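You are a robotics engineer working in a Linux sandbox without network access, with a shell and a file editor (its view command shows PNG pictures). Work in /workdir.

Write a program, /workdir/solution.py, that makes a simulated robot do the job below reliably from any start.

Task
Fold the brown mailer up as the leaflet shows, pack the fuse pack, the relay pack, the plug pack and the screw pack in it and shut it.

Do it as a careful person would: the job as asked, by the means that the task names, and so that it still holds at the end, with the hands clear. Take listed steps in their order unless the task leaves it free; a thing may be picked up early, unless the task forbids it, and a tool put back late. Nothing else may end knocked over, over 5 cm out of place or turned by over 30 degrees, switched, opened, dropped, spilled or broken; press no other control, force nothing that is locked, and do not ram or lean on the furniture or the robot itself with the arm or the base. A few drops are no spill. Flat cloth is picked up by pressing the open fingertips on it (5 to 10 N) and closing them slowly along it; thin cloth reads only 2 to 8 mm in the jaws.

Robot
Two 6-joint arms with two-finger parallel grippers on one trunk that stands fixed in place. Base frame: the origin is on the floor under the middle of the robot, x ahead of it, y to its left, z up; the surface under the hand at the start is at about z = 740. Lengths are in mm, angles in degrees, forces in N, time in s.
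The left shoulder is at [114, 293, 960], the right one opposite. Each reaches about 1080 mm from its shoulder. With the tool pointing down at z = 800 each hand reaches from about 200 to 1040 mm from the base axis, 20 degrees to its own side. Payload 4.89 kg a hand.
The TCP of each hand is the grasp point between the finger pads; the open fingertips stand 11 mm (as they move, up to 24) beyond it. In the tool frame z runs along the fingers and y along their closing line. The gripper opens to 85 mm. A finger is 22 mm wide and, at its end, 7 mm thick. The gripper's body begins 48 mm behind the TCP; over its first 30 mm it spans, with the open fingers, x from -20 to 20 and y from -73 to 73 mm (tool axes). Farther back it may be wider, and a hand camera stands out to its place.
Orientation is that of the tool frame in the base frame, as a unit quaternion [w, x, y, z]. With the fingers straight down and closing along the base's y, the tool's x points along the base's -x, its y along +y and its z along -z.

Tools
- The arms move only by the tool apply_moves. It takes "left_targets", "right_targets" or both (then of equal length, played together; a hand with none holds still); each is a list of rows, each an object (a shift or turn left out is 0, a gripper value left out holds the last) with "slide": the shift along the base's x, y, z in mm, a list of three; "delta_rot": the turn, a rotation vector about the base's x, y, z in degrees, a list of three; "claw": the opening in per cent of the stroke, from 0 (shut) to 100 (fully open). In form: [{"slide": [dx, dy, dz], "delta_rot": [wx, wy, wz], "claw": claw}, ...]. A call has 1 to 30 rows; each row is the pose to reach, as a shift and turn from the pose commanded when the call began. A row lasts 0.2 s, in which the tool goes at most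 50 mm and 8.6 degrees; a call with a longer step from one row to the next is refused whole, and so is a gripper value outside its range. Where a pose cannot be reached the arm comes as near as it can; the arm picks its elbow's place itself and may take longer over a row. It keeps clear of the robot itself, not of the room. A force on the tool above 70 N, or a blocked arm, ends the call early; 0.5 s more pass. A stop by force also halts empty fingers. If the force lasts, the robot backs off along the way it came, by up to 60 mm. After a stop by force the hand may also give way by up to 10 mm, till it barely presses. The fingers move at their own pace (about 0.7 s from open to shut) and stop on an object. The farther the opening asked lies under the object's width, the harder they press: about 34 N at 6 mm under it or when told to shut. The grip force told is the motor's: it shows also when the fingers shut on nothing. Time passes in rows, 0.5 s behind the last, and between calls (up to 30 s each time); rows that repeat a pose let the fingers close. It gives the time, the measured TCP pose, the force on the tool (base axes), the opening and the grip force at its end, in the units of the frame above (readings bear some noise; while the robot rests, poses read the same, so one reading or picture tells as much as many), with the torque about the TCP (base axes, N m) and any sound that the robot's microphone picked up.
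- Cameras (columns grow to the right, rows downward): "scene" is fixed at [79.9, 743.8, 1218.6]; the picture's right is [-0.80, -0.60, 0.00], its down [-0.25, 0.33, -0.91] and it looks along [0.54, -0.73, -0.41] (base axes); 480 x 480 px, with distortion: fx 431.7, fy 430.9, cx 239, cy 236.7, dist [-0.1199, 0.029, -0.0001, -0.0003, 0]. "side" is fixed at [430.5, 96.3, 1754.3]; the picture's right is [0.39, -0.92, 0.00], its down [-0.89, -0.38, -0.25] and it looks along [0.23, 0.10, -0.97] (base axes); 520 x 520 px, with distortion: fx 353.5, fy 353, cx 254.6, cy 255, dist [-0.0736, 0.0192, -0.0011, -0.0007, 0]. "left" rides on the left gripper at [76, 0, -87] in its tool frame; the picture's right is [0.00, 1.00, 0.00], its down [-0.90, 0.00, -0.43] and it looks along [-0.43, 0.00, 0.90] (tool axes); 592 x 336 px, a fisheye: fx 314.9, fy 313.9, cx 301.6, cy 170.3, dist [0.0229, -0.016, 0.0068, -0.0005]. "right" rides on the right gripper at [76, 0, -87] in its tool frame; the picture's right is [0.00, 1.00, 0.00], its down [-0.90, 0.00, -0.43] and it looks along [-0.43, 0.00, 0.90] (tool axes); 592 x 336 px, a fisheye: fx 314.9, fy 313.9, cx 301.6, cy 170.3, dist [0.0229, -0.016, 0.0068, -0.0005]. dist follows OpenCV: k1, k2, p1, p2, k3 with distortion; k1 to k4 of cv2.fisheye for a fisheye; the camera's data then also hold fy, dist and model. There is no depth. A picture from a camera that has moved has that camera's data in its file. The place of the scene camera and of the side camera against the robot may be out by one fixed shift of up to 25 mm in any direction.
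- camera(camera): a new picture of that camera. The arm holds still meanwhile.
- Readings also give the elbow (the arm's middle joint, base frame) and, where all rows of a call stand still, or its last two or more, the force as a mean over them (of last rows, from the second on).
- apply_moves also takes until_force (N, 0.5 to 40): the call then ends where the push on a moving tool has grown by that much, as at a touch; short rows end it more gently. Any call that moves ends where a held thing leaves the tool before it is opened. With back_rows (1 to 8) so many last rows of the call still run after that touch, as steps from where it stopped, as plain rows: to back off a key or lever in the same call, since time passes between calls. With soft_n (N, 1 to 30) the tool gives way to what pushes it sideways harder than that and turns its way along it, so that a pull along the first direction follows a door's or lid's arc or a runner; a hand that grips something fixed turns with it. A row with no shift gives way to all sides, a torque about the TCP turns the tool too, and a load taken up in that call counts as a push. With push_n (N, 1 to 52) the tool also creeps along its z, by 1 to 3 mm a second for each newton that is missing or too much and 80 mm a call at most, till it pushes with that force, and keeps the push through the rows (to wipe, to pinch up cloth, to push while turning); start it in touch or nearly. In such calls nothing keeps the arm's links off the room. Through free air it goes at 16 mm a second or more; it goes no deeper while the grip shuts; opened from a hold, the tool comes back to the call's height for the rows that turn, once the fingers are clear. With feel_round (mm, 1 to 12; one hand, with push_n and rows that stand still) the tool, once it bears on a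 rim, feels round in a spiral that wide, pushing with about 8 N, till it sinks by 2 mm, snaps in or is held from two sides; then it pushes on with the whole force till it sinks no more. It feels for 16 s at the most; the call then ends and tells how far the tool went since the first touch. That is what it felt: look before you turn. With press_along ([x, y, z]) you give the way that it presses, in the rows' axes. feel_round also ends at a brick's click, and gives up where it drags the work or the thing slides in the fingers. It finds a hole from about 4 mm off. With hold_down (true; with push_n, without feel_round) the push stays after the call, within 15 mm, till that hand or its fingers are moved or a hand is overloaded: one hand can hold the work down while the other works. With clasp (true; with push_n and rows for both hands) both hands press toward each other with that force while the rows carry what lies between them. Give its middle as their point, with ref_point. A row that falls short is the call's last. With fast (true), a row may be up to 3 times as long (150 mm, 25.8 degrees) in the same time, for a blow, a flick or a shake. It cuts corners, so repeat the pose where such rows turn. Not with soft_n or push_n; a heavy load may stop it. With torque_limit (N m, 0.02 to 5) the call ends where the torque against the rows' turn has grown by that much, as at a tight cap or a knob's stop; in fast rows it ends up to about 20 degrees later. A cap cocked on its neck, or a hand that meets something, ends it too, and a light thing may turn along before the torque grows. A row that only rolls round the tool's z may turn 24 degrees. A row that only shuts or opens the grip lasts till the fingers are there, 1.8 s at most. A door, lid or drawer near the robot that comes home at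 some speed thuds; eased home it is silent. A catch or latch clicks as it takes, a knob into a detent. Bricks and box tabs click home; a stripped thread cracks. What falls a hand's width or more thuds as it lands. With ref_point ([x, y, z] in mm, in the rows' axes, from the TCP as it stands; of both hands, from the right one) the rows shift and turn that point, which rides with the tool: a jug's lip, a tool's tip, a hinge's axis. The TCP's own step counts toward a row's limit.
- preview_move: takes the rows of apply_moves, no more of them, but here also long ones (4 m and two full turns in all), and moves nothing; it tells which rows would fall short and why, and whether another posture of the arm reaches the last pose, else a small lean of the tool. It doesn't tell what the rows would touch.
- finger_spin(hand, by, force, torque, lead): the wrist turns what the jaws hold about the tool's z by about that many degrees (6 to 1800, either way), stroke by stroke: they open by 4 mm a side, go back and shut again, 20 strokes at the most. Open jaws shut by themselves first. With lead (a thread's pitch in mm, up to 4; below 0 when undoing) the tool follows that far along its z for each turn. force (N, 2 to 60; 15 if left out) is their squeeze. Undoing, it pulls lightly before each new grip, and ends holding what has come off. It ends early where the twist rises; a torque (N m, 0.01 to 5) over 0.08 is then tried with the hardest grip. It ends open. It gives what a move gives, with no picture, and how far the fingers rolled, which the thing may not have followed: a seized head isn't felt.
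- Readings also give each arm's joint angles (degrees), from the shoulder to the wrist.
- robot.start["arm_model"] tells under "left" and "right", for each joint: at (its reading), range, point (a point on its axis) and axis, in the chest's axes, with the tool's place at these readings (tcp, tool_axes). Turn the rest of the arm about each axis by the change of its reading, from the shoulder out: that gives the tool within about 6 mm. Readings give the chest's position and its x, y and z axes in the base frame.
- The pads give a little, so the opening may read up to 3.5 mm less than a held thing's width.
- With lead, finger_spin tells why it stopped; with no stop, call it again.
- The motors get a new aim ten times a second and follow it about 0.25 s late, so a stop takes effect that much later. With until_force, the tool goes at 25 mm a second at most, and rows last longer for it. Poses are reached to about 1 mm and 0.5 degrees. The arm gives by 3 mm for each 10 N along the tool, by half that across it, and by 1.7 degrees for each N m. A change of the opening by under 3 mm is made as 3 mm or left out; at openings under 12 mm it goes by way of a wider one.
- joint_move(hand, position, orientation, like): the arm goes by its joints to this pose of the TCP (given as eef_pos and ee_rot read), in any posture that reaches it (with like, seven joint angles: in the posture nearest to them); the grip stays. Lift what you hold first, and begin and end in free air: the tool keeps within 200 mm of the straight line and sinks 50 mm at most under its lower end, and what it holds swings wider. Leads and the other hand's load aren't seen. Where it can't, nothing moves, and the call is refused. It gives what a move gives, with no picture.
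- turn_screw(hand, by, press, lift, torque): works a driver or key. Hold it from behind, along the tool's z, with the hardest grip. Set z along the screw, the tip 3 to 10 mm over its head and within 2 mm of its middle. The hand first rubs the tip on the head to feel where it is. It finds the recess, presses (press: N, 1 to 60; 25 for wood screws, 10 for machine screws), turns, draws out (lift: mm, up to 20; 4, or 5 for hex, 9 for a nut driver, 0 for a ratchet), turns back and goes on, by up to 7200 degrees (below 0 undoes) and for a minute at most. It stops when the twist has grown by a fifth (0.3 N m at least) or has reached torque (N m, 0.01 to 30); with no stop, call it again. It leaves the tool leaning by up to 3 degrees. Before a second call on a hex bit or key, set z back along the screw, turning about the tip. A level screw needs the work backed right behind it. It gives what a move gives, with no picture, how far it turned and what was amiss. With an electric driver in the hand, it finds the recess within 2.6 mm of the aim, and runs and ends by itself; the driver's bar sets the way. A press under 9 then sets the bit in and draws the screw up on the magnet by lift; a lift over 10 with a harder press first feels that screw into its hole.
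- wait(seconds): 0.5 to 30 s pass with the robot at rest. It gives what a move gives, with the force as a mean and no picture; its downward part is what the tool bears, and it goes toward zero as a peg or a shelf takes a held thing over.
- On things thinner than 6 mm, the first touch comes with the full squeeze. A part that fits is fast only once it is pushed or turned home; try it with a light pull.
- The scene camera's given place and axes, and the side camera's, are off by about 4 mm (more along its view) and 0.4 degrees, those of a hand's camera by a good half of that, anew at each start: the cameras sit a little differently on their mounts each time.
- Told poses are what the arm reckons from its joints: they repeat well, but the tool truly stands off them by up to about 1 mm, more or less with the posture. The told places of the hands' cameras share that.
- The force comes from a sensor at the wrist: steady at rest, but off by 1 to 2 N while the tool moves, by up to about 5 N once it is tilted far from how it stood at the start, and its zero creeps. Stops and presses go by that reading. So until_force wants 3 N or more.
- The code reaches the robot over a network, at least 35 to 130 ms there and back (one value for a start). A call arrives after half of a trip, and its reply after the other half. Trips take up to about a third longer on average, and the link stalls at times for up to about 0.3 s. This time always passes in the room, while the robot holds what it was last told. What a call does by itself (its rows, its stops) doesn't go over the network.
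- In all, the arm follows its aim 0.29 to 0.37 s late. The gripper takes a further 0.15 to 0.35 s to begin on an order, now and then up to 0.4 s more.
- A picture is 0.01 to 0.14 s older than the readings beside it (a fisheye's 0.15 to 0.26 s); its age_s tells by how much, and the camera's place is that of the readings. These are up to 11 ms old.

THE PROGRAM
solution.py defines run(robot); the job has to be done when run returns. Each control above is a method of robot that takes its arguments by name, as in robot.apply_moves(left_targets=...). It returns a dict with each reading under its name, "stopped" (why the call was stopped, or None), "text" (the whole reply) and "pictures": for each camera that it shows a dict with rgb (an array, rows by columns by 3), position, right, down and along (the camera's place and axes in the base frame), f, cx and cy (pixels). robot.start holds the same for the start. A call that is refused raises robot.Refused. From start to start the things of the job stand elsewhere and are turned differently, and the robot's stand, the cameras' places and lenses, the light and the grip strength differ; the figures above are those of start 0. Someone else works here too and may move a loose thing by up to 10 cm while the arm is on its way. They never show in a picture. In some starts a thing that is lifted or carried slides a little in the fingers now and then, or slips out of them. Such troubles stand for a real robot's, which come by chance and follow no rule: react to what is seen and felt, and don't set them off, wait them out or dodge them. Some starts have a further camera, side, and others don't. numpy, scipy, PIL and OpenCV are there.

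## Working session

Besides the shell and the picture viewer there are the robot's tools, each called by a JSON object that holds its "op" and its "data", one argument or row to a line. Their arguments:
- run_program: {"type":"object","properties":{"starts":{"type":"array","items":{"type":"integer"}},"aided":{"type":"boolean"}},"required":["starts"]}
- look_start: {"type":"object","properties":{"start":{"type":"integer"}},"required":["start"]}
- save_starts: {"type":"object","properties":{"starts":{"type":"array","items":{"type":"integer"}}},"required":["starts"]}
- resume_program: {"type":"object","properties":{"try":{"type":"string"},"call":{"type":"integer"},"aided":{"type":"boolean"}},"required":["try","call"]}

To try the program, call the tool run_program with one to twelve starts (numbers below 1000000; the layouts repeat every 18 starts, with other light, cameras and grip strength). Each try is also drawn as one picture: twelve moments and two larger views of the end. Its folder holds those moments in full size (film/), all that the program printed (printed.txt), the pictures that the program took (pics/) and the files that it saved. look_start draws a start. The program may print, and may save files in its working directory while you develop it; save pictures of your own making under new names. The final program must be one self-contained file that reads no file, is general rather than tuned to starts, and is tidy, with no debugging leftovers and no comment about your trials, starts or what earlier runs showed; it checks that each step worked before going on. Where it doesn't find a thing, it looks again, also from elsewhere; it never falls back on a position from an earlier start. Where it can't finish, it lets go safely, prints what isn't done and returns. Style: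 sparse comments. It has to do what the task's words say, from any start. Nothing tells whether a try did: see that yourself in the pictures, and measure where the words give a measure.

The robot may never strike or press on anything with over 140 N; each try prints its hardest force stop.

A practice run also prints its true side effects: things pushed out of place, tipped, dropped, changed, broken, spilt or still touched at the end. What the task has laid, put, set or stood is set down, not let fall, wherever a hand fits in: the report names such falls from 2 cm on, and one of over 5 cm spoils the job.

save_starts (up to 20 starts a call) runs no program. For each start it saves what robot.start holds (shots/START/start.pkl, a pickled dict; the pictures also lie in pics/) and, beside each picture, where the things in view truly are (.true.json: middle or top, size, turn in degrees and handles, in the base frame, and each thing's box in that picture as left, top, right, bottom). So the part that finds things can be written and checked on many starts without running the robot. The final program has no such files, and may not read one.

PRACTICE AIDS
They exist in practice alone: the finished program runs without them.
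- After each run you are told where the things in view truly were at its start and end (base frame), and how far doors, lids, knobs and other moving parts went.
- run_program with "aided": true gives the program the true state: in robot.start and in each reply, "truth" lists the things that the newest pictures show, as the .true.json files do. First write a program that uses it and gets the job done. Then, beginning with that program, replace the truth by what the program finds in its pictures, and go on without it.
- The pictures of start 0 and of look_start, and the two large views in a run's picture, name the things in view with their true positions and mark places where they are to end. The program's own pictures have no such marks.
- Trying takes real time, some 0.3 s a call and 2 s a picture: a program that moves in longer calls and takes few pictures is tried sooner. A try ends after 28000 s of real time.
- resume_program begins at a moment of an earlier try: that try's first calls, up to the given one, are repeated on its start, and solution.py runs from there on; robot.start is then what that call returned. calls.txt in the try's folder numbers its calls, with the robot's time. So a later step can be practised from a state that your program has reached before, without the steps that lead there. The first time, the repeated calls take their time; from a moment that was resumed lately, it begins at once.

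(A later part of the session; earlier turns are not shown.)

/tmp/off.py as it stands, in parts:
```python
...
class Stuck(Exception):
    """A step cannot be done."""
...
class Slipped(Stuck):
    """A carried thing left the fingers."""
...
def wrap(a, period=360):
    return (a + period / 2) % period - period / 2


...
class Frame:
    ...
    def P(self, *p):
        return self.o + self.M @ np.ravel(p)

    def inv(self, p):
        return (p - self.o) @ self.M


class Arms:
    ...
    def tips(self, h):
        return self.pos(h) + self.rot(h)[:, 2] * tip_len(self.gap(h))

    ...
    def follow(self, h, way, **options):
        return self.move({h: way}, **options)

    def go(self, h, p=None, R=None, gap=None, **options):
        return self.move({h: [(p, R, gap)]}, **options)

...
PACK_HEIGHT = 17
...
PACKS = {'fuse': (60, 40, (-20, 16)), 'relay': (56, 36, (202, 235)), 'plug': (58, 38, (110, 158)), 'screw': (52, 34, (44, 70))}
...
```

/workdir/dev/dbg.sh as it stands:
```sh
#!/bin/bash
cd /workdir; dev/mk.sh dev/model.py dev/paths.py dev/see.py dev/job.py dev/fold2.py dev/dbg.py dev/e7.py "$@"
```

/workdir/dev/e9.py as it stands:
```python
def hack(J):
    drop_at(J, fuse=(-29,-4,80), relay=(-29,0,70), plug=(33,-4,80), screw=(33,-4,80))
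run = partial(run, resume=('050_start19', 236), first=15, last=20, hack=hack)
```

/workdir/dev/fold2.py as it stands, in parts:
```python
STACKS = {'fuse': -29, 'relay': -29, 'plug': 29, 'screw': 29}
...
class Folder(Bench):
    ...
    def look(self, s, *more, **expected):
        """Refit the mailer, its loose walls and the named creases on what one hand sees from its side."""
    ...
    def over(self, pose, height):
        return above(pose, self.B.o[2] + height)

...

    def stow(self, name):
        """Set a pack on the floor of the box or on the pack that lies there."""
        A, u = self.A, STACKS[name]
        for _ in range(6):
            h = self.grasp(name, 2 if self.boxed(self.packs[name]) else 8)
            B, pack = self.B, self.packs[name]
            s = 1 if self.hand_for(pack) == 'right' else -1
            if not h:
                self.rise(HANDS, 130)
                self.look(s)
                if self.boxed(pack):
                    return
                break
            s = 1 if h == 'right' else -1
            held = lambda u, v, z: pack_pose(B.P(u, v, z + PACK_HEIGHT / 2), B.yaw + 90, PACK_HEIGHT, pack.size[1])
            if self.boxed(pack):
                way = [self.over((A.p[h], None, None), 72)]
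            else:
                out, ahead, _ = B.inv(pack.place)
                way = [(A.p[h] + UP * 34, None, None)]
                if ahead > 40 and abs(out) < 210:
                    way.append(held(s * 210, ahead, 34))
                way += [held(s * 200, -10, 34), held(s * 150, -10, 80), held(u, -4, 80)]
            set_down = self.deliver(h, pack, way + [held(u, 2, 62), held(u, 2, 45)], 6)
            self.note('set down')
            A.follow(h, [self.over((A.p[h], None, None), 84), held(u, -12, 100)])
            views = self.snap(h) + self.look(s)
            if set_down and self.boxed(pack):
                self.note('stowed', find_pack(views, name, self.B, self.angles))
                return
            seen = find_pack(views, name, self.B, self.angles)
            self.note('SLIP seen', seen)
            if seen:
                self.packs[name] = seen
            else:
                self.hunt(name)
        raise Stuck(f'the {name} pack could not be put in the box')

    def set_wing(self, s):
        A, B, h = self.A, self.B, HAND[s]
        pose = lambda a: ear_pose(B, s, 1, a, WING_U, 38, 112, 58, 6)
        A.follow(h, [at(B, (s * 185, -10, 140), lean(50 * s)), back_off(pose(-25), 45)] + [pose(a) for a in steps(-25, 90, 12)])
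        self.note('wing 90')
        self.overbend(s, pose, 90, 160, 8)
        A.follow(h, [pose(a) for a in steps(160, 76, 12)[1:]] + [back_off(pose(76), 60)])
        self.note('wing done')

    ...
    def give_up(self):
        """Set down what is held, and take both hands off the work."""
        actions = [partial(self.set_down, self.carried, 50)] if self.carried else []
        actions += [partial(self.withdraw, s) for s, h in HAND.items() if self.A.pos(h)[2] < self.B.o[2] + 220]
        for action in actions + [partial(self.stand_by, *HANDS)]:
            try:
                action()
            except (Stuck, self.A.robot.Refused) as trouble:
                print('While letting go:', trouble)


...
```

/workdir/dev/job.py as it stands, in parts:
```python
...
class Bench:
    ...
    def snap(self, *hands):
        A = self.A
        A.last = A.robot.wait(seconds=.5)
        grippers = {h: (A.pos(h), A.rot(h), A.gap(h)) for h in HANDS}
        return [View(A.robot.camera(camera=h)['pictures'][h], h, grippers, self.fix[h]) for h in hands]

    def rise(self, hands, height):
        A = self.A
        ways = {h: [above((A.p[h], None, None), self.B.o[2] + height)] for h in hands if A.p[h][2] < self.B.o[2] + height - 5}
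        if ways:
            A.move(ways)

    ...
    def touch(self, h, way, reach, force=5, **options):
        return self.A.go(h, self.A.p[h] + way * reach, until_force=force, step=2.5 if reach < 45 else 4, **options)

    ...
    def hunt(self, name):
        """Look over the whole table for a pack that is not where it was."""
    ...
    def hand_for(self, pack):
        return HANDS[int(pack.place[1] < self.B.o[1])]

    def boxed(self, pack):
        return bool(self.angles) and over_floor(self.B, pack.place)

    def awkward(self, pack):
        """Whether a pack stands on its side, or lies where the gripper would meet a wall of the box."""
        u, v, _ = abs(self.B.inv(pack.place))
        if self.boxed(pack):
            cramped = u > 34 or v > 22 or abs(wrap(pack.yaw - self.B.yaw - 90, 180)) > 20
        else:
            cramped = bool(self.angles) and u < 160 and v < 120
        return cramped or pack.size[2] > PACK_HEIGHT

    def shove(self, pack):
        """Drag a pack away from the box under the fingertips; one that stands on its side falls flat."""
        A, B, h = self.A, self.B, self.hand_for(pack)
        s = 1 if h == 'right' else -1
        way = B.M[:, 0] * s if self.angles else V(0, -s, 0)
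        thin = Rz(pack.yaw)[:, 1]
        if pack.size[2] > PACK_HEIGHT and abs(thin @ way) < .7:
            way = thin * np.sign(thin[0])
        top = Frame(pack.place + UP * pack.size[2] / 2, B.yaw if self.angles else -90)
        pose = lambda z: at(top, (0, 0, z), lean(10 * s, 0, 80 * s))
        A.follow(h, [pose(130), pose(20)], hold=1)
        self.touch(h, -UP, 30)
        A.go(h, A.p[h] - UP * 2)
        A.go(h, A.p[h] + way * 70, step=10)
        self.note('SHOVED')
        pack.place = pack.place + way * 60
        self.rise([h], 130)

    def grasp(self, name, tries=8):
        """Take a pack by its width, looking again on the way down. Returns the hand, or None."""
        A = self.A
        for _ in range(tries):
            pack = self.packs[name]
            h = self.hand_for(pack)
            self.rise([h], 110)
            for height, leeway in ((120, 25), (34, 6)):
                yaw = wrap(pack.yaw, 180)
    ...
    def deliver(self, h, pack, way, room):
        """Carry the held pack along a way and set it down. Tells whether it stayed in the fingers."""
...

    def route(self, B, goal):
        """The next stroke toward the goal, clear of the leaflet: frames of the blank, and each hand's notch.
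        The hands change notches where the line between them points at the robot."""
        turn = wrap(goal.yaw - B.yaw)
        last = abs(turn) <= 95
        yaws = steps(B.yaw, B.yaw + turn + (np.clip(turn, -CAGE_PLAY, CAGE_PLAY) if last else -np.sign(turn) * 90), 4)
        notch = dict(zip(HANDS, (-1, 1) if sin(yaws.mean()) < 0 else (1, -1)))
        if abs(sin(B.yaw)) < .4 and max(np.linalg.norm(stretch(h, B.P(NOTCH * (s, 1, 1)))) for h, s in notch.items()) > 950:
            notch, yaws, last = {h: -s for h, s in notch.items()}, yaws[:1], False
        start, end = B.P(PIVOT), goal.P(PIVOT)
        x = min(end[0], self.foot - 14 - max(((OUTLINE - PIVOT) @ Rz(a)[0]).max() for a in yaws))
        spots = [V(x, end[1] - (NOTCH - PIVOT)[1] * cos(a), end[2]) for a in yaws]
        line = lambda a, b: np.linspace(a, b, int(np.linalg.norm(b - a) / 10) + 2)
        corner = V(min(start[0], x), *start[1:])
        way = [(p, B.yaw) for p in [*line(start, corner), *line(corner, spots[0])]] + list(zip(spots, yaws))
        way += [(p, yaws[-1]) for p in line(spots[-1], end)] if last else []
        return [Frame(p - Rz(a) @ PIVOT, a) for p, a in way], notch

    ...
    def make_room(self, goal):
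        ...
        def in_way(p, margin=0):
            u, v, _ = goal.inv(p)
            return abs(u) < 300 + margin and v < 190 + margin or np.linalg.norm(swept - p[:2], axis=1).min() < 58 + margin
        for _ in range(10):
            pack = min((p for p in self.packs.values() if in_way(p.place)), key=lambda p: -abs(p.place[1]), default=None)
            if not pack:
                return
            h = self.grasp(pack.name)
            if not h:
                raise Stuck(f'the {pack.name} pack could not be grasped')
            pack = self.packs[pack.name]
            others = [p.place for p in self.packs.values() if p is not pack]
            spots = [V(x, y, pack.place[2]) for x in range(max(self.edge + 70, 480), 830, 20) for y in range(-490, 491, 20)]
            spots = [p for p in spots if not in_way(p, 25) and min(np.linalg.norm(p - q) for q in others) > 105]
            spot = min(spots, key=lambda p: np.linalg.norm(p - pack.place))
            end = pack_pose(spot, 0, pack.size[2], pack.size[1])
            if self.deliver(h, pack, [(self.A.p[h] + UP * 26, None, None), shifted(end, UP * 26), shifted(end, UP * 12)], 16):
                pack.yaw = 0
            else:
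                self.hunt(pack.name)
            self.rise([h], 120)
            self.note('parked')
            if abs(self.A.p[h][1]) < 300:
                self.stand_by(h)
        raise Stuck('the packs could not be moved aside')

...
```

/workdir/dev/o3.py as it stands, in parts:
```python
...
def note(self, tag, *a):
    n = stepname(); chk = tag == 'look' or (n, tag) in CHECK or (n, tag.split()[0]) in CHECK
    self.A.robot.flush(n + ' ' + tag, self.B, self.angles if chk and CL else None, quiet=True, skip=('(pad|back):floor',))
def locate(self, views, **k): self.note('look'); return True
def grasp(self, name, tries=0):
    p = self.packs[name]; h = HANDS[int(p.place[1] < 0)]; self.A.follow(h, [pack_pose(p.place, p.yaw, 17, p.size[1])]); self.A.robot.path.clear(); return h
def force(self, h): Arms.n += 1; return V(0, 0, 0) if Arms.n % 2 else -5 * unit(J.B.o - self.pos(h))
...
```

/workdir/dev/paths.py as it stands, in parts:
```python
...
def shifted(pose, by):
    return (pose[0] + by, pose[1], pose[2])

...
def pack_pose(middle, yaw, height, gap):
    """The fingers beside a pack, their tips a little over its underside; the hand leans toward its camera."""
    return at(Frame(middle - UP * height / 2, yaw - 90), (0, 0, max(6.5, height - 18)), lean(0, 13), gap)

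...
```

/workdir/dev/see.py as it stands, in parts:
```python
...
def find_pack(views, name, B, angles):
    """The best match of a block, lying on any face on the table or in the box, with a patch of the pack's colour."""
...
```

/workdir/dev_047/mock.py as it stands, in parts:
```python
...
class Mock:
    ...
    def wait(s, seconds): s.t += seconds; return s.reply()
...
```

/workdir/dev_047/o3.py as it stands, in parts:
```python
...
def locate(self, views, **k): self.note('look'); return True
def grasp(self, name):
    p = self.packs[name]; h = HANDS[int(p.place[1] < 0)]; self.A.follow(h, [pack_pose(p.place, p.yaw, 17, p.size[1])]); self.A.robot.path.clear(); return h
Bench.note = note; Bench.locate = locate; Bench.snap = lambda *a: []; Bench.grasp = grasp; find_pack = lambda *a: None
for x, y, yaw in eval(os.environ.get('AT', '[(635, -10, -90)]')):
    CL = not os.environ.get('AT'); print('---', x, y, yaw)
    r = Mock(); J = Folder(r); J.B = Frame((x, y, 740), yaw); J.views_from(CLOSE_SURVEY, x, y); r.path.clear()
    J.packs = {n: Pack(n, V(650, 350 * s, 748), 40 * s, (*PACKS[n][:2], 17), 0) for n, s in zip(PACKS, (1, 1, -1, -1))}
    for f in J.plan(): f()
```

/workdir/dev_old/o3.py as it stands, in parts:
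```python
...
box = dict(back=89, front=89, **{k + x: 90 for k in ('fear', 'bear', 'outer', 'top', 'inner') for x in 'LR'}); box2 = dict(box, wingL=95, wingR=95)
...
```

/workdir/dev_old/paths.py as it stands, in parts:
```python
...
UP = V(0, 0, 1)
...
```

```bash
cd /workdir; python3 - <<'E'
p='dev/job.py'; s=open(p).read()
a=s.index('    def awkward('); b=s.index('    def shove(')
s=s[:a]+'''    def awkward(self, pack):
        """Whether a pack stands on its side, or lies where the gripper would meet a wall of the box."""
        u, v, _ = abs(self.B.inv(pack.place))
        return pack.size[2] > PACK_HEIGHT or bool(self.angles) and u < 160 and v < 120

'''+s[b:]
a=s.index('    def grasp('); b=s.index('    def route(')
s=s[:a]+'''    def grasp(self, name):
        """Take a pack by its width, looking again on the way down. Returns the hand, or None for a pack in the box."""
        A = self.A
        for _ in range(8):
            pack = self.packs[name]
            if self.boxed(pack):
                return None
            h, gap = self.hand_for(pack), pack.size[1] + 18
            self.rise([h], 110)
            for height, leeway in ((120, 25), (34, 6)):
                yaw = wrap(pack.yaw, 180)
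                A.follow(h, [shifted(pack_pose(pack.place, yaw, pack.size[2], gap), UP * height)])
                seen = find_pack(self.snap(h), name, self.B, self.angles)
                self.note(f'{name} at {height}', seen)
                if not seen:
                    self.hunt(name)
                    break
                moved = np.linalg.norm(seen.place - pack.place) + abs(wrap(seen.yaw - pack.yaw, 180))
                pack = self.packs[name] = seen
                if moved > leeway or self.boxed(pack):
                    self.note('MOVED')
                    break
                if self.awkward(pack):
                    self.shove(pack)
                    break
            else:
                pose = pack_pose(pack.place, yaw + wrap(pack.yaw - yaw, 180), pack.size[2], gap)
                A.follow(h, [shifted(pose, UP * 22)])
                if not A.follow(h, [pose], until_force=8, step=5):
                    A.go(h, gap=pack.size[1] - 8)
                    self.note('grasped')
                    if abs(A.gap(h) - pack.size[1] + 1) < 4:
                        self.carried = h, pack
                        return h
                self.note('RETRY grasp')
                A.go(h, gap=gap + 3)
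        raise Stuck(f'the {name} pack could not be grasped')

    def carry(self, way, step=30):
        h, pack = self.carried
        self.A.follow(h, [(p, R, None) for p, R, _ in way], step=step, carrying=True)
        if self.A.gap(h) < pack.size[1] - 5:
            raise Slipped('a pack slipped out of the fingers')

    def set_down(self, room):
        """Lower the held pack till it bears, and let it go."""
        A, (h, pack) = self.A, self.carried
        self.touch(h, -UP, A.tips(h)[2] - self.B.o[2], 6, carrying=True)
        if A.gap(h) < pack.size[1] - 5:
            raise Slipped('a pack slipped out of the fingers')
        A.go(h, gap=pack.size[1] + room)
        pack.place = A.tips(h) + UP * 2
        self.carried = None

'''+s[b:]
old=s[s.index("            if not h:\n                raise Stuck(f'the {pack.name} pack could not be grasped')\n"):s.index("            pack = self.packs[pack.name]\n")]
s=s.replace(old,'')
old=s[s.index("            if self.deliver(h, pack"):s.index("            self.rise([h], 120)\n            self.note('parked')")]
s=s.replace(old,'''            try:
                self.carry([(self.A.p[h] + UP * 26, None, None), shifted(end, UP * 26), shifted(end, UP * 12)])
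                self.set_down(16)
                pack.yaw = 0
            except Slipped:
                self.note('SLIP')
                self.carried = None
                self.hunt(pack.name)
''')
open(p,'w').write(s)

p='dev/fold2.py'; s=open(p).read()
a=s.index('    def stow('); b=s.index('    def set_wing(')
s=s[:a]+'''    def stow(self, name):
        """Set a pack on the floor of the box or on the pack that lies there."""
        A, u = self.A, STACKS[name]
        held = lambda u, v, z: pack_pose(self.B.P(u, v, z + PACK_HEIGHT / 2), self.B.yaw + 90, PACK_HEIGHT, PACKS[name][1])
        for _ in range(6):
            h = self.grasp(name)
            if not h:
                return
            s = 1 if h == 'right' else -1
            out, ahead, _ = self.B.inv(A.p[h])
            round_lid = [held(s * 210, ahead, 30)] if ahead > 40 and abs(out) < 210 else []
            try:
                self.carry([(A.p[h] + UP * 30, None, None), *round_lid, held(s * 210, -10, 30)])
                self.look(-s)
                self.carry([held(s * 170, -10, 40), held(s * 140, -10, 76), held(u, -4, 76), held(u, 2, 62), held(u, 2, 46)])
                self.set_down(6)
            except Slipped:
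                self.note('SLIP')
            slipped, self.carried = self.carried, None
            self.note('set down')
            A.follow(h, [self.over((A.p[h], None, None), 84), held(u, -12, 100)])
            seen = find_pack(self.snap(h) + self.look(s), name, self.B, self.angles)
            self.note('stowed', seen)
            if seen and (slipped or not self.boxed(self.packs[name])):
                self.packs[name] = seen
            elif slipped:
                self.hunt(name)
        raise Stuck(f'the {name} pack could not be put in the box')

'''+s[b:]
s=s.replace("partial(self.set_down, self.carried, 50)","partial(self.set_down, 6)")
open(p,'w').write(s)
E
cat > dev/e8.py <<'E'
def linger(J):
    plan = J.plan
    def more():
        def rest():
            for _ in range(2): J.A.robot.wait(seconds=30)
            J.look(1); J.note('rested')
        return plan() + [(None, rest)]
    J.plan = more
E
sed -i "s/^def grasp(self, name, tries=0):/def grasp(self, name):\n    if self.boxed(self.packs[name]): return None/; s/self.A.robot.path.clear(); return h/self.A.robot.path.clear(); self.carried = h, p; return h/" dev/o3.py
dev/off.sh dev/paths.py dev/see.py dev/job.py dev/fold2.py dev/mock.py dev/o3.py 2>&1 | cut -c1-220 | tail -8
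echo "run = partial(run, hack=linger)" > dev/e9.py; dev/dbg.sh dev/e8.py dev/e9.py
```

```text
265s hold_wall held: l.pad:topL=2 l.pad:outerL=3 l.pad:innerL=4 l.pad:fearL=7
275s raise_side edge 2.1 2.2 5.0: r.pad:innerR=0 r.back:innerR=5
291s roll_side entry: r.back:innerR=7
395s hold_wall held: l.pad:topL=2 l.pad:outerL=3 l.pad:innerL=4 l.pad:fearL=7
402s set_wing wing 90: r.pad:wingR=0 r.back:wingR=0
428s hold_wall held: r.pad:topR=2 r.pad:outerR=3 r.pad:innerR=4 r.pad:fearR=7
440s set_wing wing 90: l.pad:wingL=0 l.back:wingL=0
483s shut_lid entry: l.pad:flap=1 l.back:flap=3
```

{"op": "run_program", "data": {
  "starts": [36,38,42,48,53,41],
  "aided": true
}}

```text
start 36: the program ran to its end; ended at 464 s after 228 calls; force stops 0; side effects: none; picture: runs/058_start36/film.png
truly, at the start (base frame, mm): brown mailer middle [673.0, 165.0, 741.0], turned -158.0 degrees; fuse pack middle [730.0, 402.0, 748.0], turned -20.0 degrees; brown mailer inside top [675.0, 161.0, 743.0], turned -158.0 degrees; relay pack middle [647.0, 435.0, 748.0], turned 19.0 degrees; plug pack middle [577.0, -141.0, 748.0], turned -113.0 degrees; screw pack middle [529.0, -40.0, 748.0], turned 171.0 degrees; brown mailer right lid wing middle [640.0, -28.0, 741.0], turned to 0.0 degrees (shut 90.0, open 0.0); brown mailer right back ear middle [599.0, 46.0, 741.0], turned to 0.0 degrees (shut 90.0, open 0.0); brown mailer right inner wall middle [499.0, 94.0, 741.0], turned to 0.0 degrees (shut 90.0, open 0.0); brown mailer right wall top middle [529.0, 106.0, 741.0], turned to 0.0 degrees (shut 90.0, open 0.0); brown mailer lid middle [736.0, 11.0, 741.0], turned to -0.0 degrees (shut 90.0, open 0.0); brown mailer right outer wall middle [559.0, 118.0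, 741.0], turned to -0.0 degrees (shut 90.0, open 0.0); brown mailer tuck flap middle [765.0, -61.0, 741.0], turned to -0.0 degrees (shut 90.0, open 0.0); brown mailer back wall middle [705.0, 87.0, 741.0], turned to -0.0 degrees (shut 90.0, open 0.0); brown mailer front wall middle [642.0, 242.0, 741.0], turned to 0.0 degrees (shut 90.0, open 0.0); brown mailer left front ear middle [748.0, 284.0, 741.0], turned to -0.0 degrees (shut 90.0, open 0.0)
truly, at the end (base frame, mm): brown mailer middle [606.0, 2.0, 741.0], turned -87.0 degrees; fuse pack middle [693.0, 355.0, 748.0], turned -14.0 degrees; brown mailer inside top [610.0, 3.0, 743.0], turned -87.0 degrees; relay pack middle [647.0, 435.0, 748.0], turned 19.0 degrees; plug pack middle [580.0, -331.0, 748.0], turned -180.0 degrees; screw pack middle [700.0, -329.0, 748.0], turned 180.0 degrees; brown mailer left lid wing middle [654.0, 109.0, 853.0], turned to 0.3 degrees (shut 90.0, open 0.0); brown mailer left back ear middle [632.0, 94.0, 770.0], turned to 89.5 degrees (shut 90.0, open 0.0); brown mailer left outer wall middle [601.0, 96.0, 771.0], turned to 89.5 degrees (shut 90.0, open 0.0); brown mailer left wall top middle [601.0, 92.0, 800.0], turned to 93.0 degrees (shut 90.0, open 0.0); brown mailer left inner wall middle [601.0, 89.0, 771.0], turned to 86.3 degrees (shut 90.0, open 0.0); brown mailer left front ear middle [571.0, 91.0, 770.0], turned to 89.5 degrees (shut 90.0, open 0.0); brown mailer back wall middle [660.0, 5.0, 771.0], turned to 89.7 degrees (shut 90.0, open 0.0); brown mailer right lid wing middle [666.0, -98.0, 853.0], turned to 0.2 degrees (shut 90.0, open 0.0); brown mailer lid middle [660.0, 5.0, 853.0], turned to 0.6 degrees (shut 90.0, open 0.0); brown mailer front wall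 middle [552.0, -1.0, 771.0], turned to 89.3 degrees (shut 90.0, open 0.0)
truly, parts that move: brown mailer right lid wing turns from 90 (shut) to 0 (open) degrees: 0 at the start, 0 to 0.3 on the way, 0.2 at the end; brown mailer right back ear turns from 90 (shut) to 0 (open) degrees: 0 at the start, -76.1 to 145.2 on the way, 89.5 at the end; brown mailer right inner wall turns from 90 (shut) to 0 (open) degrees: 0 at the start, 0 to 110.2 on the way, 90.5 at the end; brown mailer right wall top turns from 90 (shut) to 0 (open) degrees: 0 at the start, 0 to 99.3 on the way, 88.8 at the end; brown mailer lid turns from 90 (shut) to 0 (open) degrees: -0 at the start, -0 to 1 on the way, 0.6 at the end; brown mailer right outer wall turns from 90 (shut) to 0 (open) degrees: -0 at the start, -0 to 90.4 on the way, 89.5 at the end; brown mailer tuck flap turns from 90 (shut) to 0 (open) degrees: -0 at the start, -0 to -0 on the way, -0 at the end; brown mailer back wall turns from 90 (shut) to 0 (open) degrees: -0 at the start, -0 to 161.7 on the way, 89.7 at the end

start 38: the program ran to its end; ended at 518 s after 262 calls; force stops 0; side effects: none; picture: runs/058_start38/film.png
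truly, at the start (base frame, mm): brown mailer middle [701.0, 125.0, 741.0], turned 72.0 degrees; fuse pack middle [581.0, 393.0, 748.0], turned 90.0 degrees; brown mailer inside top [697.0, 126.0, 743.0], turned 72.0 degrees; relay pack middle [884.0, 254.0, 748.0], turned -3.0 degrees; plug pack middle [648.0, -163.0, 748.0], turned 154.0 degrees; screw pack middle [786.0, -308.0, 748.0], turned 68.0 degrees; brown mailer right inner wall middle [758.0, 304.0, 741.0], turned to 0.0 degrees (shut 90.0, open 0.0); brown mailer right wall top middle [748.0, 273.0, 741.0], turned to 0.0 degrees (shut 90.0, open 0.0); brown mailer right back ear middle [657.0, 258.0, 741.0], turned to 0.0 degrees (shut 90.0, open 0.0); brown mailer right outer wall middle [738.0, 242.0, 741.0], turned to -0.0 degrees (shut 90.0, open 0.0); brown mailer left inner wall middle [644.0, -54.0, 741.0], turned to 0.0 degrees (shut 90.0, open 0.0); brown mailer left wall top middle [654.0, -24.0, 741.0], turned to 0.0 degrees (shut 90.0, open 0.0); brown mailer right lid wing middle [574.0, 274.0, 741.0], turned to 0.0 degrees (shut 90.0, open 0.0); brown mailer left back ear middle [588.0, 41.0, 741.0], turned to 0.0 degrees (shut 90.0, open 0.0); brown mailer right front ear middle [814.0, 208.0, 741.0], turned to -0.0 degrees (shut 90.0, open 0.0); brown mailer left outer wall middle [664.0, 8.0, 741.0], turned to -0.0 degrees (shut 90.0, open 0.0)
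truly, at the end (base frame, mm): brown mailer middle [618.0, -15.0, 741.0], turned -86.0 degrees; fuse pack middle [593.0, 225.0, 748.0], turned 16.0 degrees; brown mailer inside top [622.0, -14.0, 743.0], turned -86.0 degrees; relay pack middle [825.0, 410.0, 748.0], turned 0.0 degrees; plug pack middle [644.0, -370.0, 748.0], turned -179.0 degrees; screw pack middle [803.0, -349.0, 748.0], turned 0.0 degrees; brown mailer left outer wall middle [612.0, 79.0, 771.0], turned to 89.5 degrees (shut 90.0, open 0.0); brown mailer left wall top middle [612.0, 75.0, 800.0], turned to 93.2 degrees (shut 90.0, open 0.0); brown mailer left front ear middle [582.0, 73.0, 770.0], turned to 89.5 degrees (shut 90.0, open 0.0); brown mailer left inner wall middle [612.0, 72.0, 771.0], turned to 86.1 degrees (shut 90.0, open 0.0); brown mailer left back ear middle [642.0, 77.0, 770.0], turned to 89.5 degrees (shut 90.0, open 0.0); brown mailer left lid wing middle [664.0, 92.0, 853.0], turned to 0.2 degrees (shut 90.0, open 0.0); brown mailer front wall middle [564.0, -18.0, 771.0], turned to 89.3 degrees (shut 90.0, open 0.0); brown mailer back wall middle [672.0, -11.0, 771.0], turned to 90.1 degrees (shut 90.0, open 0.0); brown mailer lid middle [671.0, -11.0, 853.0], turned to 0.7 degrees (shut 90.0, open 0.0); brown mailer tuck flap middle [670.0, -11.0, 931.0], turned to 0.0 degrees (shut 90.0, open 0.0)
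truly, parts that move: brown mailer right inner wall turns from 90 (shut) to 0 (open) degrees: 0 at the start, 0 to 112.5 on the way, 90.4 at the end; brown mailer right wall top turns from 90 (shut) to 0 (open) degrees: 0 at the start, 0 to 99.2 on the way, 88.9 at the end; brown mailer right back ear turns from 90 (shut) to 0 (open) degrees: 0 at the start, -76.2 to 144.4 on the way, 89.5 at the end; brown mailer right outer wall turns from 90 (shut) to 0 (open) degrees: -0 at the start, -0 to 90.5 on the way, 89.5 at the end; brown mailer left inner wall turns from 90 (shut) to 0 (open) degrees: 0 at the start, -0.1 to 114.1 on the way, 86.1 at the end; brown mailer left wall top turns from 90 (shut) to 0 (open) degrees: 0 at the start, -0.8 to 99 on the way, 93.2 at the end; brown mailer right lid wing turns from 90 (shut) to 0 (open) degrees: 0 at the start, 0 to 0.3 on the way, 0.2 at the end; brown mailer left back ear turns from 90 (shut) to 0 (open) degrees: 0 at the start, -76.2 to 147 on the way, 89.5 at the end

start 42: the program ran to its end; ended at 562 s after 284 calls; force stops 0; side effects: sk fuses is still touched; picture: runs/058_start42/film.png
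truly, at the start (base frame, mm): brown mailer middle [784.0, -13.0, 741.0], turned 58.0 degrees; fuse pack middle [624.0, 381.0, 748.0], turned 34.0 degrees; brown mailer inside top [780.0, -11.0, 743.0], turned 58.0 degrees; relay pack middle [823.0, 240.0, 748.0], turned 78.0 degrees; plug pack middle [652.0, -387.0, 748.0], turned -59.0 degrees; screw pack middle [713.0, -273.0, 748.0], turned 105.0 degrees; brown mailer left inner wall middle [685.0, -173.0, 741.0], turned to 0.0 degrees (shut 90.0, open 0.0); brown mailer left wall top middle [702.0, -146.0, 741.0], turned to 0.0 degrees (shut 90.0, open 0.0); brown mailer left front ear middle [794.0, -153.0, 741.0], turned to -0.0 degrees (shut 90.0, open 0.0); brown mailer left outer wall middle [719.0, -118.0, 741.0], turned to -0.0 degrees (shut 90.0, open 0.0); brown mailer tuck flap middle [576.0, 115.0, 741.0], turned to -0.0 degrees (shut 90.0, open 0.0); brown mailer left back ear middle [654.0, -67.0, 741.0], turned to 0.0 degrees (shut 90.0, open 0.0); brown mailer right lid wing middle [696.0, 162.0, 741.0], turned to 0.0 degrees (shut 90.0, open 0.0); brown mailer lid middle [643.0, 74.0, 741.0], turned to -0.0 degrees (shut 90.0, open 0.0); brown mailer right back ear middle [773.0, 127.0, 741.0], turned to 0.0 degrees (shut 90.0, open 0.0); brown mailer left lid wing middle [588.0, -14.0, 741.0], turned to 0.0 degrees (shut 90.0, open 0.0)
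truly, at the end (base frame, mm): brown mailer middle [610.0, -18.0, 741.0], turned -87.0 degrees; fuse pack middle [588.0, 191.0, 781.0], turned 3.0 degrees; brown mailer inside top [614.0, -17.0, 743.0], turned -87.0 degrees; relay pack middle [810.0, 330.0, 748.0], turned 0.0 degrees; plug pack middle [652.0, -387.0, 748.0], turned -59.0 degrees; screw pack middle [790.0, -350.0, 748.0], turned -180.0 degrees; brown mailer right lid wing middle [669.0, -118.0, 853.0], turned to 0.2 degrees (shut 90.0, open 0.0); brown mailer left outer wall middle [605.0, 76.0, 771.0], turned to 89.5 degrees (shut 90.0, open 0.0); brown mailer left wall top middle [605.0, 73.0, 800.0], turned to 93.3 degrees (shut 90.0, open 0.0); brown mailer left front ear middle [575.0, 71.0, 770.0], turned to 89.5 degrees (shut 90.0, open 0.0); brown mailer left inner wall middle [605.0, 69.0, 771.0], turned to 86.0 degrees (shut 90.0, open 0.0); brown mailer left back ear middle [635.0, 74.0, 770.0], turned to 89.5 degrees (shut 90.0, open 0.0); brown mailer right wall top middle [615.0, -108.0, 801.0], turned to 86.4 degrees (shut 90.0, open 0.0); brown mailer left lid wing middle [658.0, 89.0, 853.0], turned to 0.2 degrees (shut 90.0, open 0.0); brown mailer tuck flap middle [662.0, -15.0, 931.0], turned to -0.0 degrees (shut 90.0, open 0.0); brown mailer right outer wall middle [615.0, -111.0, 771.0], turned to 89.5 degrees (shut 90.0, open 0.0)
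truly, parts that move: brown mailer left inner wall turns from 90 (shut) to 0 (open) degrees: 0 at the start, 0 to 109.3 on the way, 86 at the end; brown mailer left wall top turns from 90 (shut) to 0 (open) degrees: 0 at the start, -0.8 to 99.4 on the way, 93.3 at the end; brown mailer left front ear turns from 90 (shut) to 0 (open) degrees: -0 at the start, -71.7 to 144.4 on the way, 89.5 at the end; brown mailer left outer wall turns from 90 (shut) to 0 (open) degrees: -0 at the start, -0 to 90.4 on the way, 89.5 at the end; brown mailer tuck flap turns from 90 (shut) to 0 (open) degrees: -0 at the start, -0 to -0 on the way, -0 at the end; brown mailer left back ear turns from 90 (shut) to 0 (open) degrees: 0 at the start, -75.4 to 146 on the way, 89.5 at the end; brown mailer right lid wing turns from 90 (shut) to 0 (open) degrees: 0 at the start, 0 to 0.3 on the way, 0.2 at the end; brown mailer lid turns from 90 (shut) to 0 (open) degrees: -0 at the start, -0 to 1 on the way, 0.7 at the end

start 48: the program ran to its end; ended at 539 s after 272 calls; force stops 0; side effects: sk fuses is still touched; picture: runs/058_start48/film.png
truly, at the start (base frame, mm): brown mailer middle [821.0, -45.0, 741.0], turned 108.0 degrees; fuse pack middle [706.0, 236.0, 748.0], turned -27.0 degrees; brown mailer inside top [818.0, -46.0, 743.0], turned 108.0 degrees; relay pack middle [686.0, 317.0, 748.0], turned -168.0 degrees; plug pack middle [874.0, -356.0, 748.0], turned 54.0 degrees; screw pack middle [683.0, -304.0, 748.0], turned -148.0 degrees; brown mailer right lid wing middle [632.0, 2.0, 741.0], turned to 0.0 degrees (shut 90.0, open 0.0); brown mailer right back ear middle [708.0, 38.0, 741.0], turned to 0.0 degrees (shut 90.0, open 0.0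); brown mailer right inner wall middle [763.0, 134.0, 741.0], turned to 0.0 degrees (shut 90.0, open 0.0); brown mailer left lid wing middle [696.0, -195.0, 741.0], turned to 0.0 degrees (shut 90.0, open 0.0); brown mailer right wall top middle [773.0, 103.0, 741.0], turned to 0.0 degrees (shut 90.0, open 0.0); brown mailer right outer wall middle [783.0, 72.0, 741.0], turned to -0.0 degrees (shut 90.0, open 0.0); brown mailer tuck flap middle [590.0, -120.0, 741.0], turned to -0.0 degrees (shut 90.0, open 0.0); brown mailer lid middle [664.0, -96.0, 741.0], turned to -0.0 degrees (shut 90.0, open 0.0); brown mailer left back ear middle [778.0, -178.0, 741.0], turned to 0.0 degrees (shut 90.0, open 0.0); brown mailer back wall middle [742.0, -71.0, 741.0], turned to -0.0 degrees (shut 90.0, open 0.0)
truly, at the end (base frame, mm): brown mailer middle [619.0, 2.0, 741.0], turned -86.0 degrees; fuse pack middle [593.0, 211.0, 782.0], turned 4.0 degrees; brown mailer inside top [623.0, 2.0, 743.0], turned -86.0 degrees; relay pack middle [686.0, 350.0, 748.0], turned 180.0 degrees; plug pack middle [874.0, -356.0, 748.0], turned 54.0 degrees; screw pack middle [664.0, -330.0, 748.0], turned -180.0 degrees; brown mailer right lid wing middle [679.0, -98.0, 853.0], turned to 0.2 degrees (shut 90.0, open 0.0); brown mailer left outer wall middle [613.0, 95.0, 771.0], turned to 89.5 degrees (shut 90.0, open 0.0); brown mailer left wall top middle [613.0, 92.0, 800.0], turned to 93.2 degrees (shut 90.0, open 0.0); brown mailer left front ear middle [583.0, 90.0, 770.0], turned to 89.5 degrees (shut 90.0, open 0.0); brown mailer left inner wall middle [614.0, 88.0, 771.0], turned to 86.1 degrees (shut 90.0, open 0.0); brown mailer left back ear middle [643.0, 94.0, 770.0],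 turned to 89.5 degrees (shut 90.0, open 0.0); brown mailer right wall top middle [625.0, -88.0, 801.0], turned to 87.9 degrees (shut 90.0, open 0.0); brown mailer left lid wing middle [665.0, 109.0, 853.0], turned to 0.2 degrees (shut 90.0, open 0.0); brown mailer tuck flap middle [671.0, 5.0, 931.0], turned to -0.0 degrees (shut 90.0, open 0.0); brown mailer right outer wall middle [625.0, -91.0, 771.0], turned to 89.5 degrees (shut 90.0, open 0.0)
truly, parts that move: brown mailer right lid wing turns from 90 (shut) to 0 (open) degrees: 0 at the start, 0 to 0.3 on the way, 0.2 at the end; brown mailer right back ear turns from 90 (shut) to 0 (open) degrees: 0 at the start, -75.6 to 143.9 on the way, 89.5 at the end; brown mailer right inner wall turns from 90 (shut) to 0 (open) degrees: 0 at the start, 0 to 109.9 on the way, 91.4 at the end; brown mailer left lid wing turns from 90 (shut) to 0 (open) degrees: 0 at the start, 0 to 0.3 on the way, 0.2 at the end; brown mailer right wall top turns from 90 (shut) to 0 (open) degrees: 0 at the start, 0 to 99.3 on the way, 87.9 at the end; brown mailer right outer wall turns from 90 (shut) to 0 (open) degrees: -0 at the start, -0 to 90.4 on the way, 89.5 at the end; brown mailer tuck flap turns from 90 (shut) to 0 (open) degrees: -0 at the start, -0 to -0 on the way, -0 at the end; brown mailer lid turns from 90 (shut) to 0 (open) degrees: -0 at the start, -0 to 1 on the way, 0.7 at the end

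start 53: the program ran to its end; ended at 519 s after 246 calls; force stops 0; side effects: sk fuses is still touched; picture: runs/058_start53/film.png
truly, at the start (base frame, mm): brown mailer middle [696.0, 132.0, 741.0], turned 0.0 degrees; fuse pack middle [708.0, 526.0, 748.0], turned 122.0 degrees; brown mailer inside top [696.0, 136.0, 743.0], turned 0.0 degrees; relay pack middle [886.0, 366.0, 748.0], turned 163.0 degrees; plug pack middle [673.0, -192.0, 748.0], turned 179.0 degrees; screw pack middle [803.0, -197.0, 748.0], turned 87.0 degrees; brown mailer left lid wing middle [594.0, 298.0, 741.0], turned to 0.0 degrees (shut 90.0, open 0.0); brown mailer tuck flap middle [698.0, 375.0, 741.0], turned to -0.0 degrees (shut 90.0, open 0.0); brown mailer lid middle [697.0, 297.0, 741.0], turned to -0.0 degrees (shut 90.0, open 0.0); brown mailer left front ear middle [582.0, 50.0, 741.0], turned to -0.0 degrees (shut 90.0, open 0.0); brown mailer left back ear middle [583.0, 215.0, 741.0], turned to 0.0 degrees (shut 90.0, open 0.0); brown mailer front wall middle [696.0, 49.0, 741.0], turned to 0.0 degrees (shut 90.0, open 0.0); brown mailer back wall middle [697.0, 215.0, 741.0], turned to -0.0 degrees (shut 90.0, open 0.0); brown mailer left wall top middle [541.0, 133.0, 741.0], turned to 0.0 degrees (shut 90.0, open 0.0); brown mailer left outer wall middle [573.0, 132.0, 741.0], turned to -0.0 degrees (shut 90.0, open 0.0); brown mailer left inner wall middle [508.0, 133.0, 741.0], turned to 0.0 degrees (shut 90.0, open 0.0)
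truly, at the end (base frame, mm): brown mailer middle [616.0, -14.0, 741.0], turned -87.0 degrees; fuse pack middle [593.0, 195.0, 782.0], turned -176.0 degrees; brown mailer inside top [620.0, -14.0, 743.0], turned -87.0 degrees; relay pack middle [886.0, 366.0, 748.0], turned 163.0 degrees; plug pack middle [586.0, -330.0, 748.0], turned 179.0 degrees; screw pack middle [801.0, -350.0, 748.0], turned 0.0 degrees; brown mailer right lid wing middle [676.0, -115.0, 853.0], turned to 0.2 degrees (shut 90.0, open 0.0); brown mailer left wall top middle [611.0, 76.0, 800.0], turned to 93.1 degrees (shut 90.0, open 0.0); brown mailer left outer wall middle [611.0, 79.0, 771.0], turned to 89.5 degrees (shut 90.0, open 0.0); brown mailer left front ear middle [580.0, 74.0, 770.0], turned to 89.5 degrees (shut 90.0, open 0.0); brown mailer left inner wall middle [611.0, 72.0, 771.0], turned to 86.2 degrees (shut 90.0, open 0.0); brown mailer left back ear middle [641.0, 77.0, 770.0], turned to 89.5 degrees (shut 90.0, open 0.0); brown mailer right wall top middle [621.0, -104.0, 800.0], turned to 91.3 degrees (shut 90.0, open 0.0); brown mailer left lid wing middle [664.0, 92.0, 853.0], turned to 0.2 degrees (shut 90.0, open 0.0); brown mailer tuck flap middle [670.0, -11.0, 931.0], turned to -0.0 degrees (shut 90.0, open 0.0); brown mailer right outer wall middle [622.0, -108.0, 771.0], turned to 89.5 degrees (shut 90.0, open 0.0)
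truly, parts that move: brown mailer left lid wing turns from 90 (shut) to 0 (open) degrees: 0 at the start, 0 to 0.3 on the way, 0.2 at the end; brown mailer tuck flap turns from 90 (shut) to 0 (open) degrees: -0 at the start, -0 to -0 on the way, -0 at the end; brown mailer lid turns from 90 (shut) to 0 (open) degrees: -0 at the start, -0 to 0.9 on the way, 0.6 at the end; brown mailer left front ear turns from 90 (shut) to 0 (open) degrees: -0 at the start, -70.7 to 141.3 on the way, 89.5 at the end; brown mailer left back ear turns from 90 (shut) to 0 (open) degrees: 0 at the start, -76.6 to 144.8 on the way, 89.5 at the end; brown mailer front wall turns from 90 (shut) to 0 (open) degrees: 0 at the start, 0 to 158.6 on the way, 89.3 at the end; brown mailer back wall turns from 90 (shut) to 0 (open) degrees: -0 at the start, -0 to 161.9 on the way, 89.4 at the end; brown mailer left wall top turns from 90 (shut) to 0 (open) degrees: 0 at the start, -0.8 to 98.7 on the way, 93.1 at the end

start 41: the program ran to its end; ended at 463 s after 236 calls; force stops 1, the hardest at 70 N; side effects: sk fuses is still touched; picture: runs/058_start41/film.png
truly, at the start (base frame, mm): brown mailer middle [555.0, 29.0, 741.0], turned -102.0 degrees; fuse pack middle [754.0, 226.0, 748.0], turned 51.0 degrees; brown mailer inside top [559.0, 28.0, 743.0], turned -102.0 degrees; relay pack middle [556.0, 334.0, 748.0], turned 33.0 degrees; plug pack middle [646.0, -271.0, 748.0], turned -40.0 degrees; screw pack middle [726.0, -318.0, 748.0], turned 177.0 degrees; brown mailer left inner wall middle [595.0, 213.0, 741.0], turned to 0.0 degrees (shut 90.0, open 0.0); brown mailer left wall top middle [588.0, 181.0, 741.0], turned to 0.0 degrees (shut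 90.0, open 0.0); brown mailer left outer wall middle [581.0, 149.0, 741.0], turned to -0.0 degrees (shut 90.0, open 0.0); brown mailer left back ear middle [659.0, 122.0, 741.0], turned to 0.0 degrees (shut 90.0, open 0.0); brown mailer left front ear middle [499.0, 157.0, 741.0], turned to -0.0 degrees (shut 90.0, open 0.0); brown mailer left lid wing middle [739.0, 95.0, 741.0], turned to 0.0 degrees (shut 90.0, open 0.0); brown mailer right inner wall middle [515.0, -155.0, 741.0], turned to 0.0 degrees (shut 90.0, open 0.0); brown mailer back wall middle [637.0, 11.0, 741.0], turned to -0.0 degrees (shut 90.0, open 0.0); brown mailer right wall top middle [522.0, -124.0, 741.0], turned to 0.0 degrees (shut 90.0, open 0.0); brown mailer right outer wall middle [529.0, -91.0, 741.0], turned to -0.0 degrees (shut 90.0, open 0.0)
truly, at the end (base frame, mm): brown mailer middle [581.0, 3.0, 741.0], turned -87.0 degrees; fuse pack middle [557.0, 213.0, 781.0], turned 4.0 degrees; brown mailer inside top [585.0, 3.0, 743.0], turned -87.0 degrees; relay pack middle [556.0, 334.0, 748.0], turned 33.0 degrees; plug pack middle [602.0, -330.0, 748.0], turned 0.0 degrees; screw pack middle [726.0, -318.0, 748.0], turned 177.0 degrees; brown mailer right lid wing middle [640.0, -97.0, 853.0], turned to 0.2 degrees (shut 90.0, open 0.0); brown mailer left outer wall middle [575.0, 97.0, 771.0], turned to 89.5 degrees (shut 90.0, open 0.0); brown mailer left wall top middle [575.0, 93.0, 800.0], turned to 93.3 degrees (shut 90.0, open 0.0); brown mailer left front ear middle [545.0, 91.0, 770.0], turned to 89.5 degrees (shut 90.0, open 0.0); brown mailer left inner wall middle [575.0, 90.0, 771.0], turned to 86.0 degrees (shut 90.0, open 0.0); brown mailer left back ear middle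 [605.0, 95.0, 770.0], turned to 89.5 degrees (shut 90.0, open 0.0); brown mailer right wall top middle [586.0, -87.0, 801.0], turned to 86.2 degrees (shut 90.0, open 0.0); brown mailer left lid wing middle [628.0, 110.0, 853.0], turned to 0.2 degrees (shut 90.0, open 0.0); brown mailer tuck flap middle [633.0, 6.0, 931.0], turned to -0.0 degrees (shut 90.0, open 0.0); brown mailer right outer wall middle [586.0, -90.0, 771.0], turned to 89.5 degrees (shut 90.0, open 0.0)
truly, parts that move: brown mailer left inner wall turns from 90 (shut) to 0 (open) degrees: 0 at the start, 0 to 99.7 on the way, 86 at the end; brown mailer left wall top turns from 90 (shut) to 0 (open) degrees: 0 at the start, -0.8 to 99.2 on the way, 93.3 at the end; brown mailer left outer wall turns from 90 (shut) to 0 (open) degrees: -0 at the start, -0 to 90.4 on the way, 89.5 at the end; brown mailer left back ear turns from 90 (shut) to 0 (open) degrees: 0 at the start, -75.9 to 146.8 on the way, 89.5 at the end; brown mailer left front ear turns from 90 (shut) to 0 (open) degrees: -0 at the start, -72.1 to 143.3 on the way, 89.5 at the end; brown mailer left lid wing turns from 90 (shut) to 0 (open) degrees: 0 at the start, 0 to 0.3 on the way, 0.2 at the end; brown mailer right inner wall turns from 90 (shut) to 0 (open) degrees: 0 at the start, -0.2 to 115.4 on the way, 93.1 at the end; brown mailer back wall turns from 90 (shut) to 0 (open) degrees: -0 at the start, -0 to 161.7 on the way, 90 at the end
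```

```bash
cd /workdir; python3 - <<'E'
s=open('dev/S').read()
s=s.replace("if m and step not in '-0' and '---' not in l:","if m and step not in '-0' and '---' not in l and not (step == '1' and re.search(' (slid|scooped|up) ', l)):")
s=s.replace("    if shares: print('    shares', min(shares), sorted(shares)[len(shares) // 2])","    lid = re.findall(r'lid=(?:-?\\d+/)?(-?\\d+)', '\\n'.join(L))\n    if shares: print('    shares', min(shares), sorted(shares)[len(shares) // 2], 'lid', lid[-3:])")
open('dev/S','w').write(s)
E
dev/S
```

```text
== 058_start36 STUCK Pickling limits 432 896  
 15 [228 464s] SLIP  | l [-280   51   35] F[0 0 1] g32
 15 STUCK PicklingError("Can't pickle <class '<run_path>.Pack'>: import of module '<run_path>' failed")     ~~~~~~~~~^^^^^^^^     if isinstance(A.robot, Spy): pickle.dump({k:
    shares 0.91 0.98 lid ['1', '1', '1']
== 058_start38 STUCK Pickling limits 536 924  
 15 [262 518s] SLIP  | l [-210   -9   35] F[ 1  0 -1] g29
 15 STUCK PicklingError("Can't pickle <class '<run_path>.Pack'>: import of module '<run_path>' failed")     ~~~~~~~~~^^^^^^^^     if isinstance(A.robot, Spy): pickle.dump({k:
    shares 0.84 0.97 lid ['1']
== 058_start41 STUCK Pickling limits 432 868  
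 10    STOP 169 stopped in row 3 (right hand): the force on the tool passed its limit at 70 N (the readings are from after the
 15 STUCK PicklingError("Can't pickle <class '<run_path>.Pack'>: import of module '<run_path>' failed")     ~~~~~~~~~^^^^^^^^^^^^^^^^^^^^^^^^^^^^^^^^^^^^^^^^^^^^^^^^^^^^^^^^^
    shares 0.88 0.97 lid ['1']
== 058_start42 STUCK Pickling limits 480 900  
 10 [190 408s] RETRY latch 
 10 [199 423s] RETRY latch 
 10 [208 436s] RETRY latch 
 13 [250 511s] RETRY latch 
 15 STUCK PicklingError("Can't pickle <class '<run_path>.Pack'>: import of module '<run_path>' failed")     ~~~~~~~~~^^^^^^^^^^^^^^^^^^^^^^^^^^^^^^^^^^^^^^^^^^^^^^^^^^^^^^^^^
    shares 0.87 0.98 lid ['1']
== 058_start48 STUCK Pickling limits 536 1012  
 13 [237 486s] RETRY latch 
 15 STUCK PicklingError("Can't pickle <class '<run_path>.Pack'>: import of module '<run_path>' failed")     ~~~~~~~~~^^^^^^^^^^^^^^^^^^^^^^^^^^^^^^^^^^^^^^^^^^^^^^^^^^^^^^^^^
    shares 0.9 0.97 lid ['1', '1', '1']
== 058_start53 STUCK Pickling limits 476 968  
  1 [19 28s] screw at 120  h17 m1.3 err [-1.3  3.3 -0.2] 1
  1 [22 31s] screw at 34  h17 m2.2 err [-1.4  5.5 -0.2] 1
 15 STUCK PicklingError("Can't pickle <class '<run_path>.Pack'>: import of module '<run_path>' failed")     ~~~~~~~~~^^^^^^^^^^^^^^^^^^^^^^^^^^^^^^^^^^^^^^^^^^^^^^^^^^^^^^^^^
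    shares 0.91 0.96 lid ['1']
```

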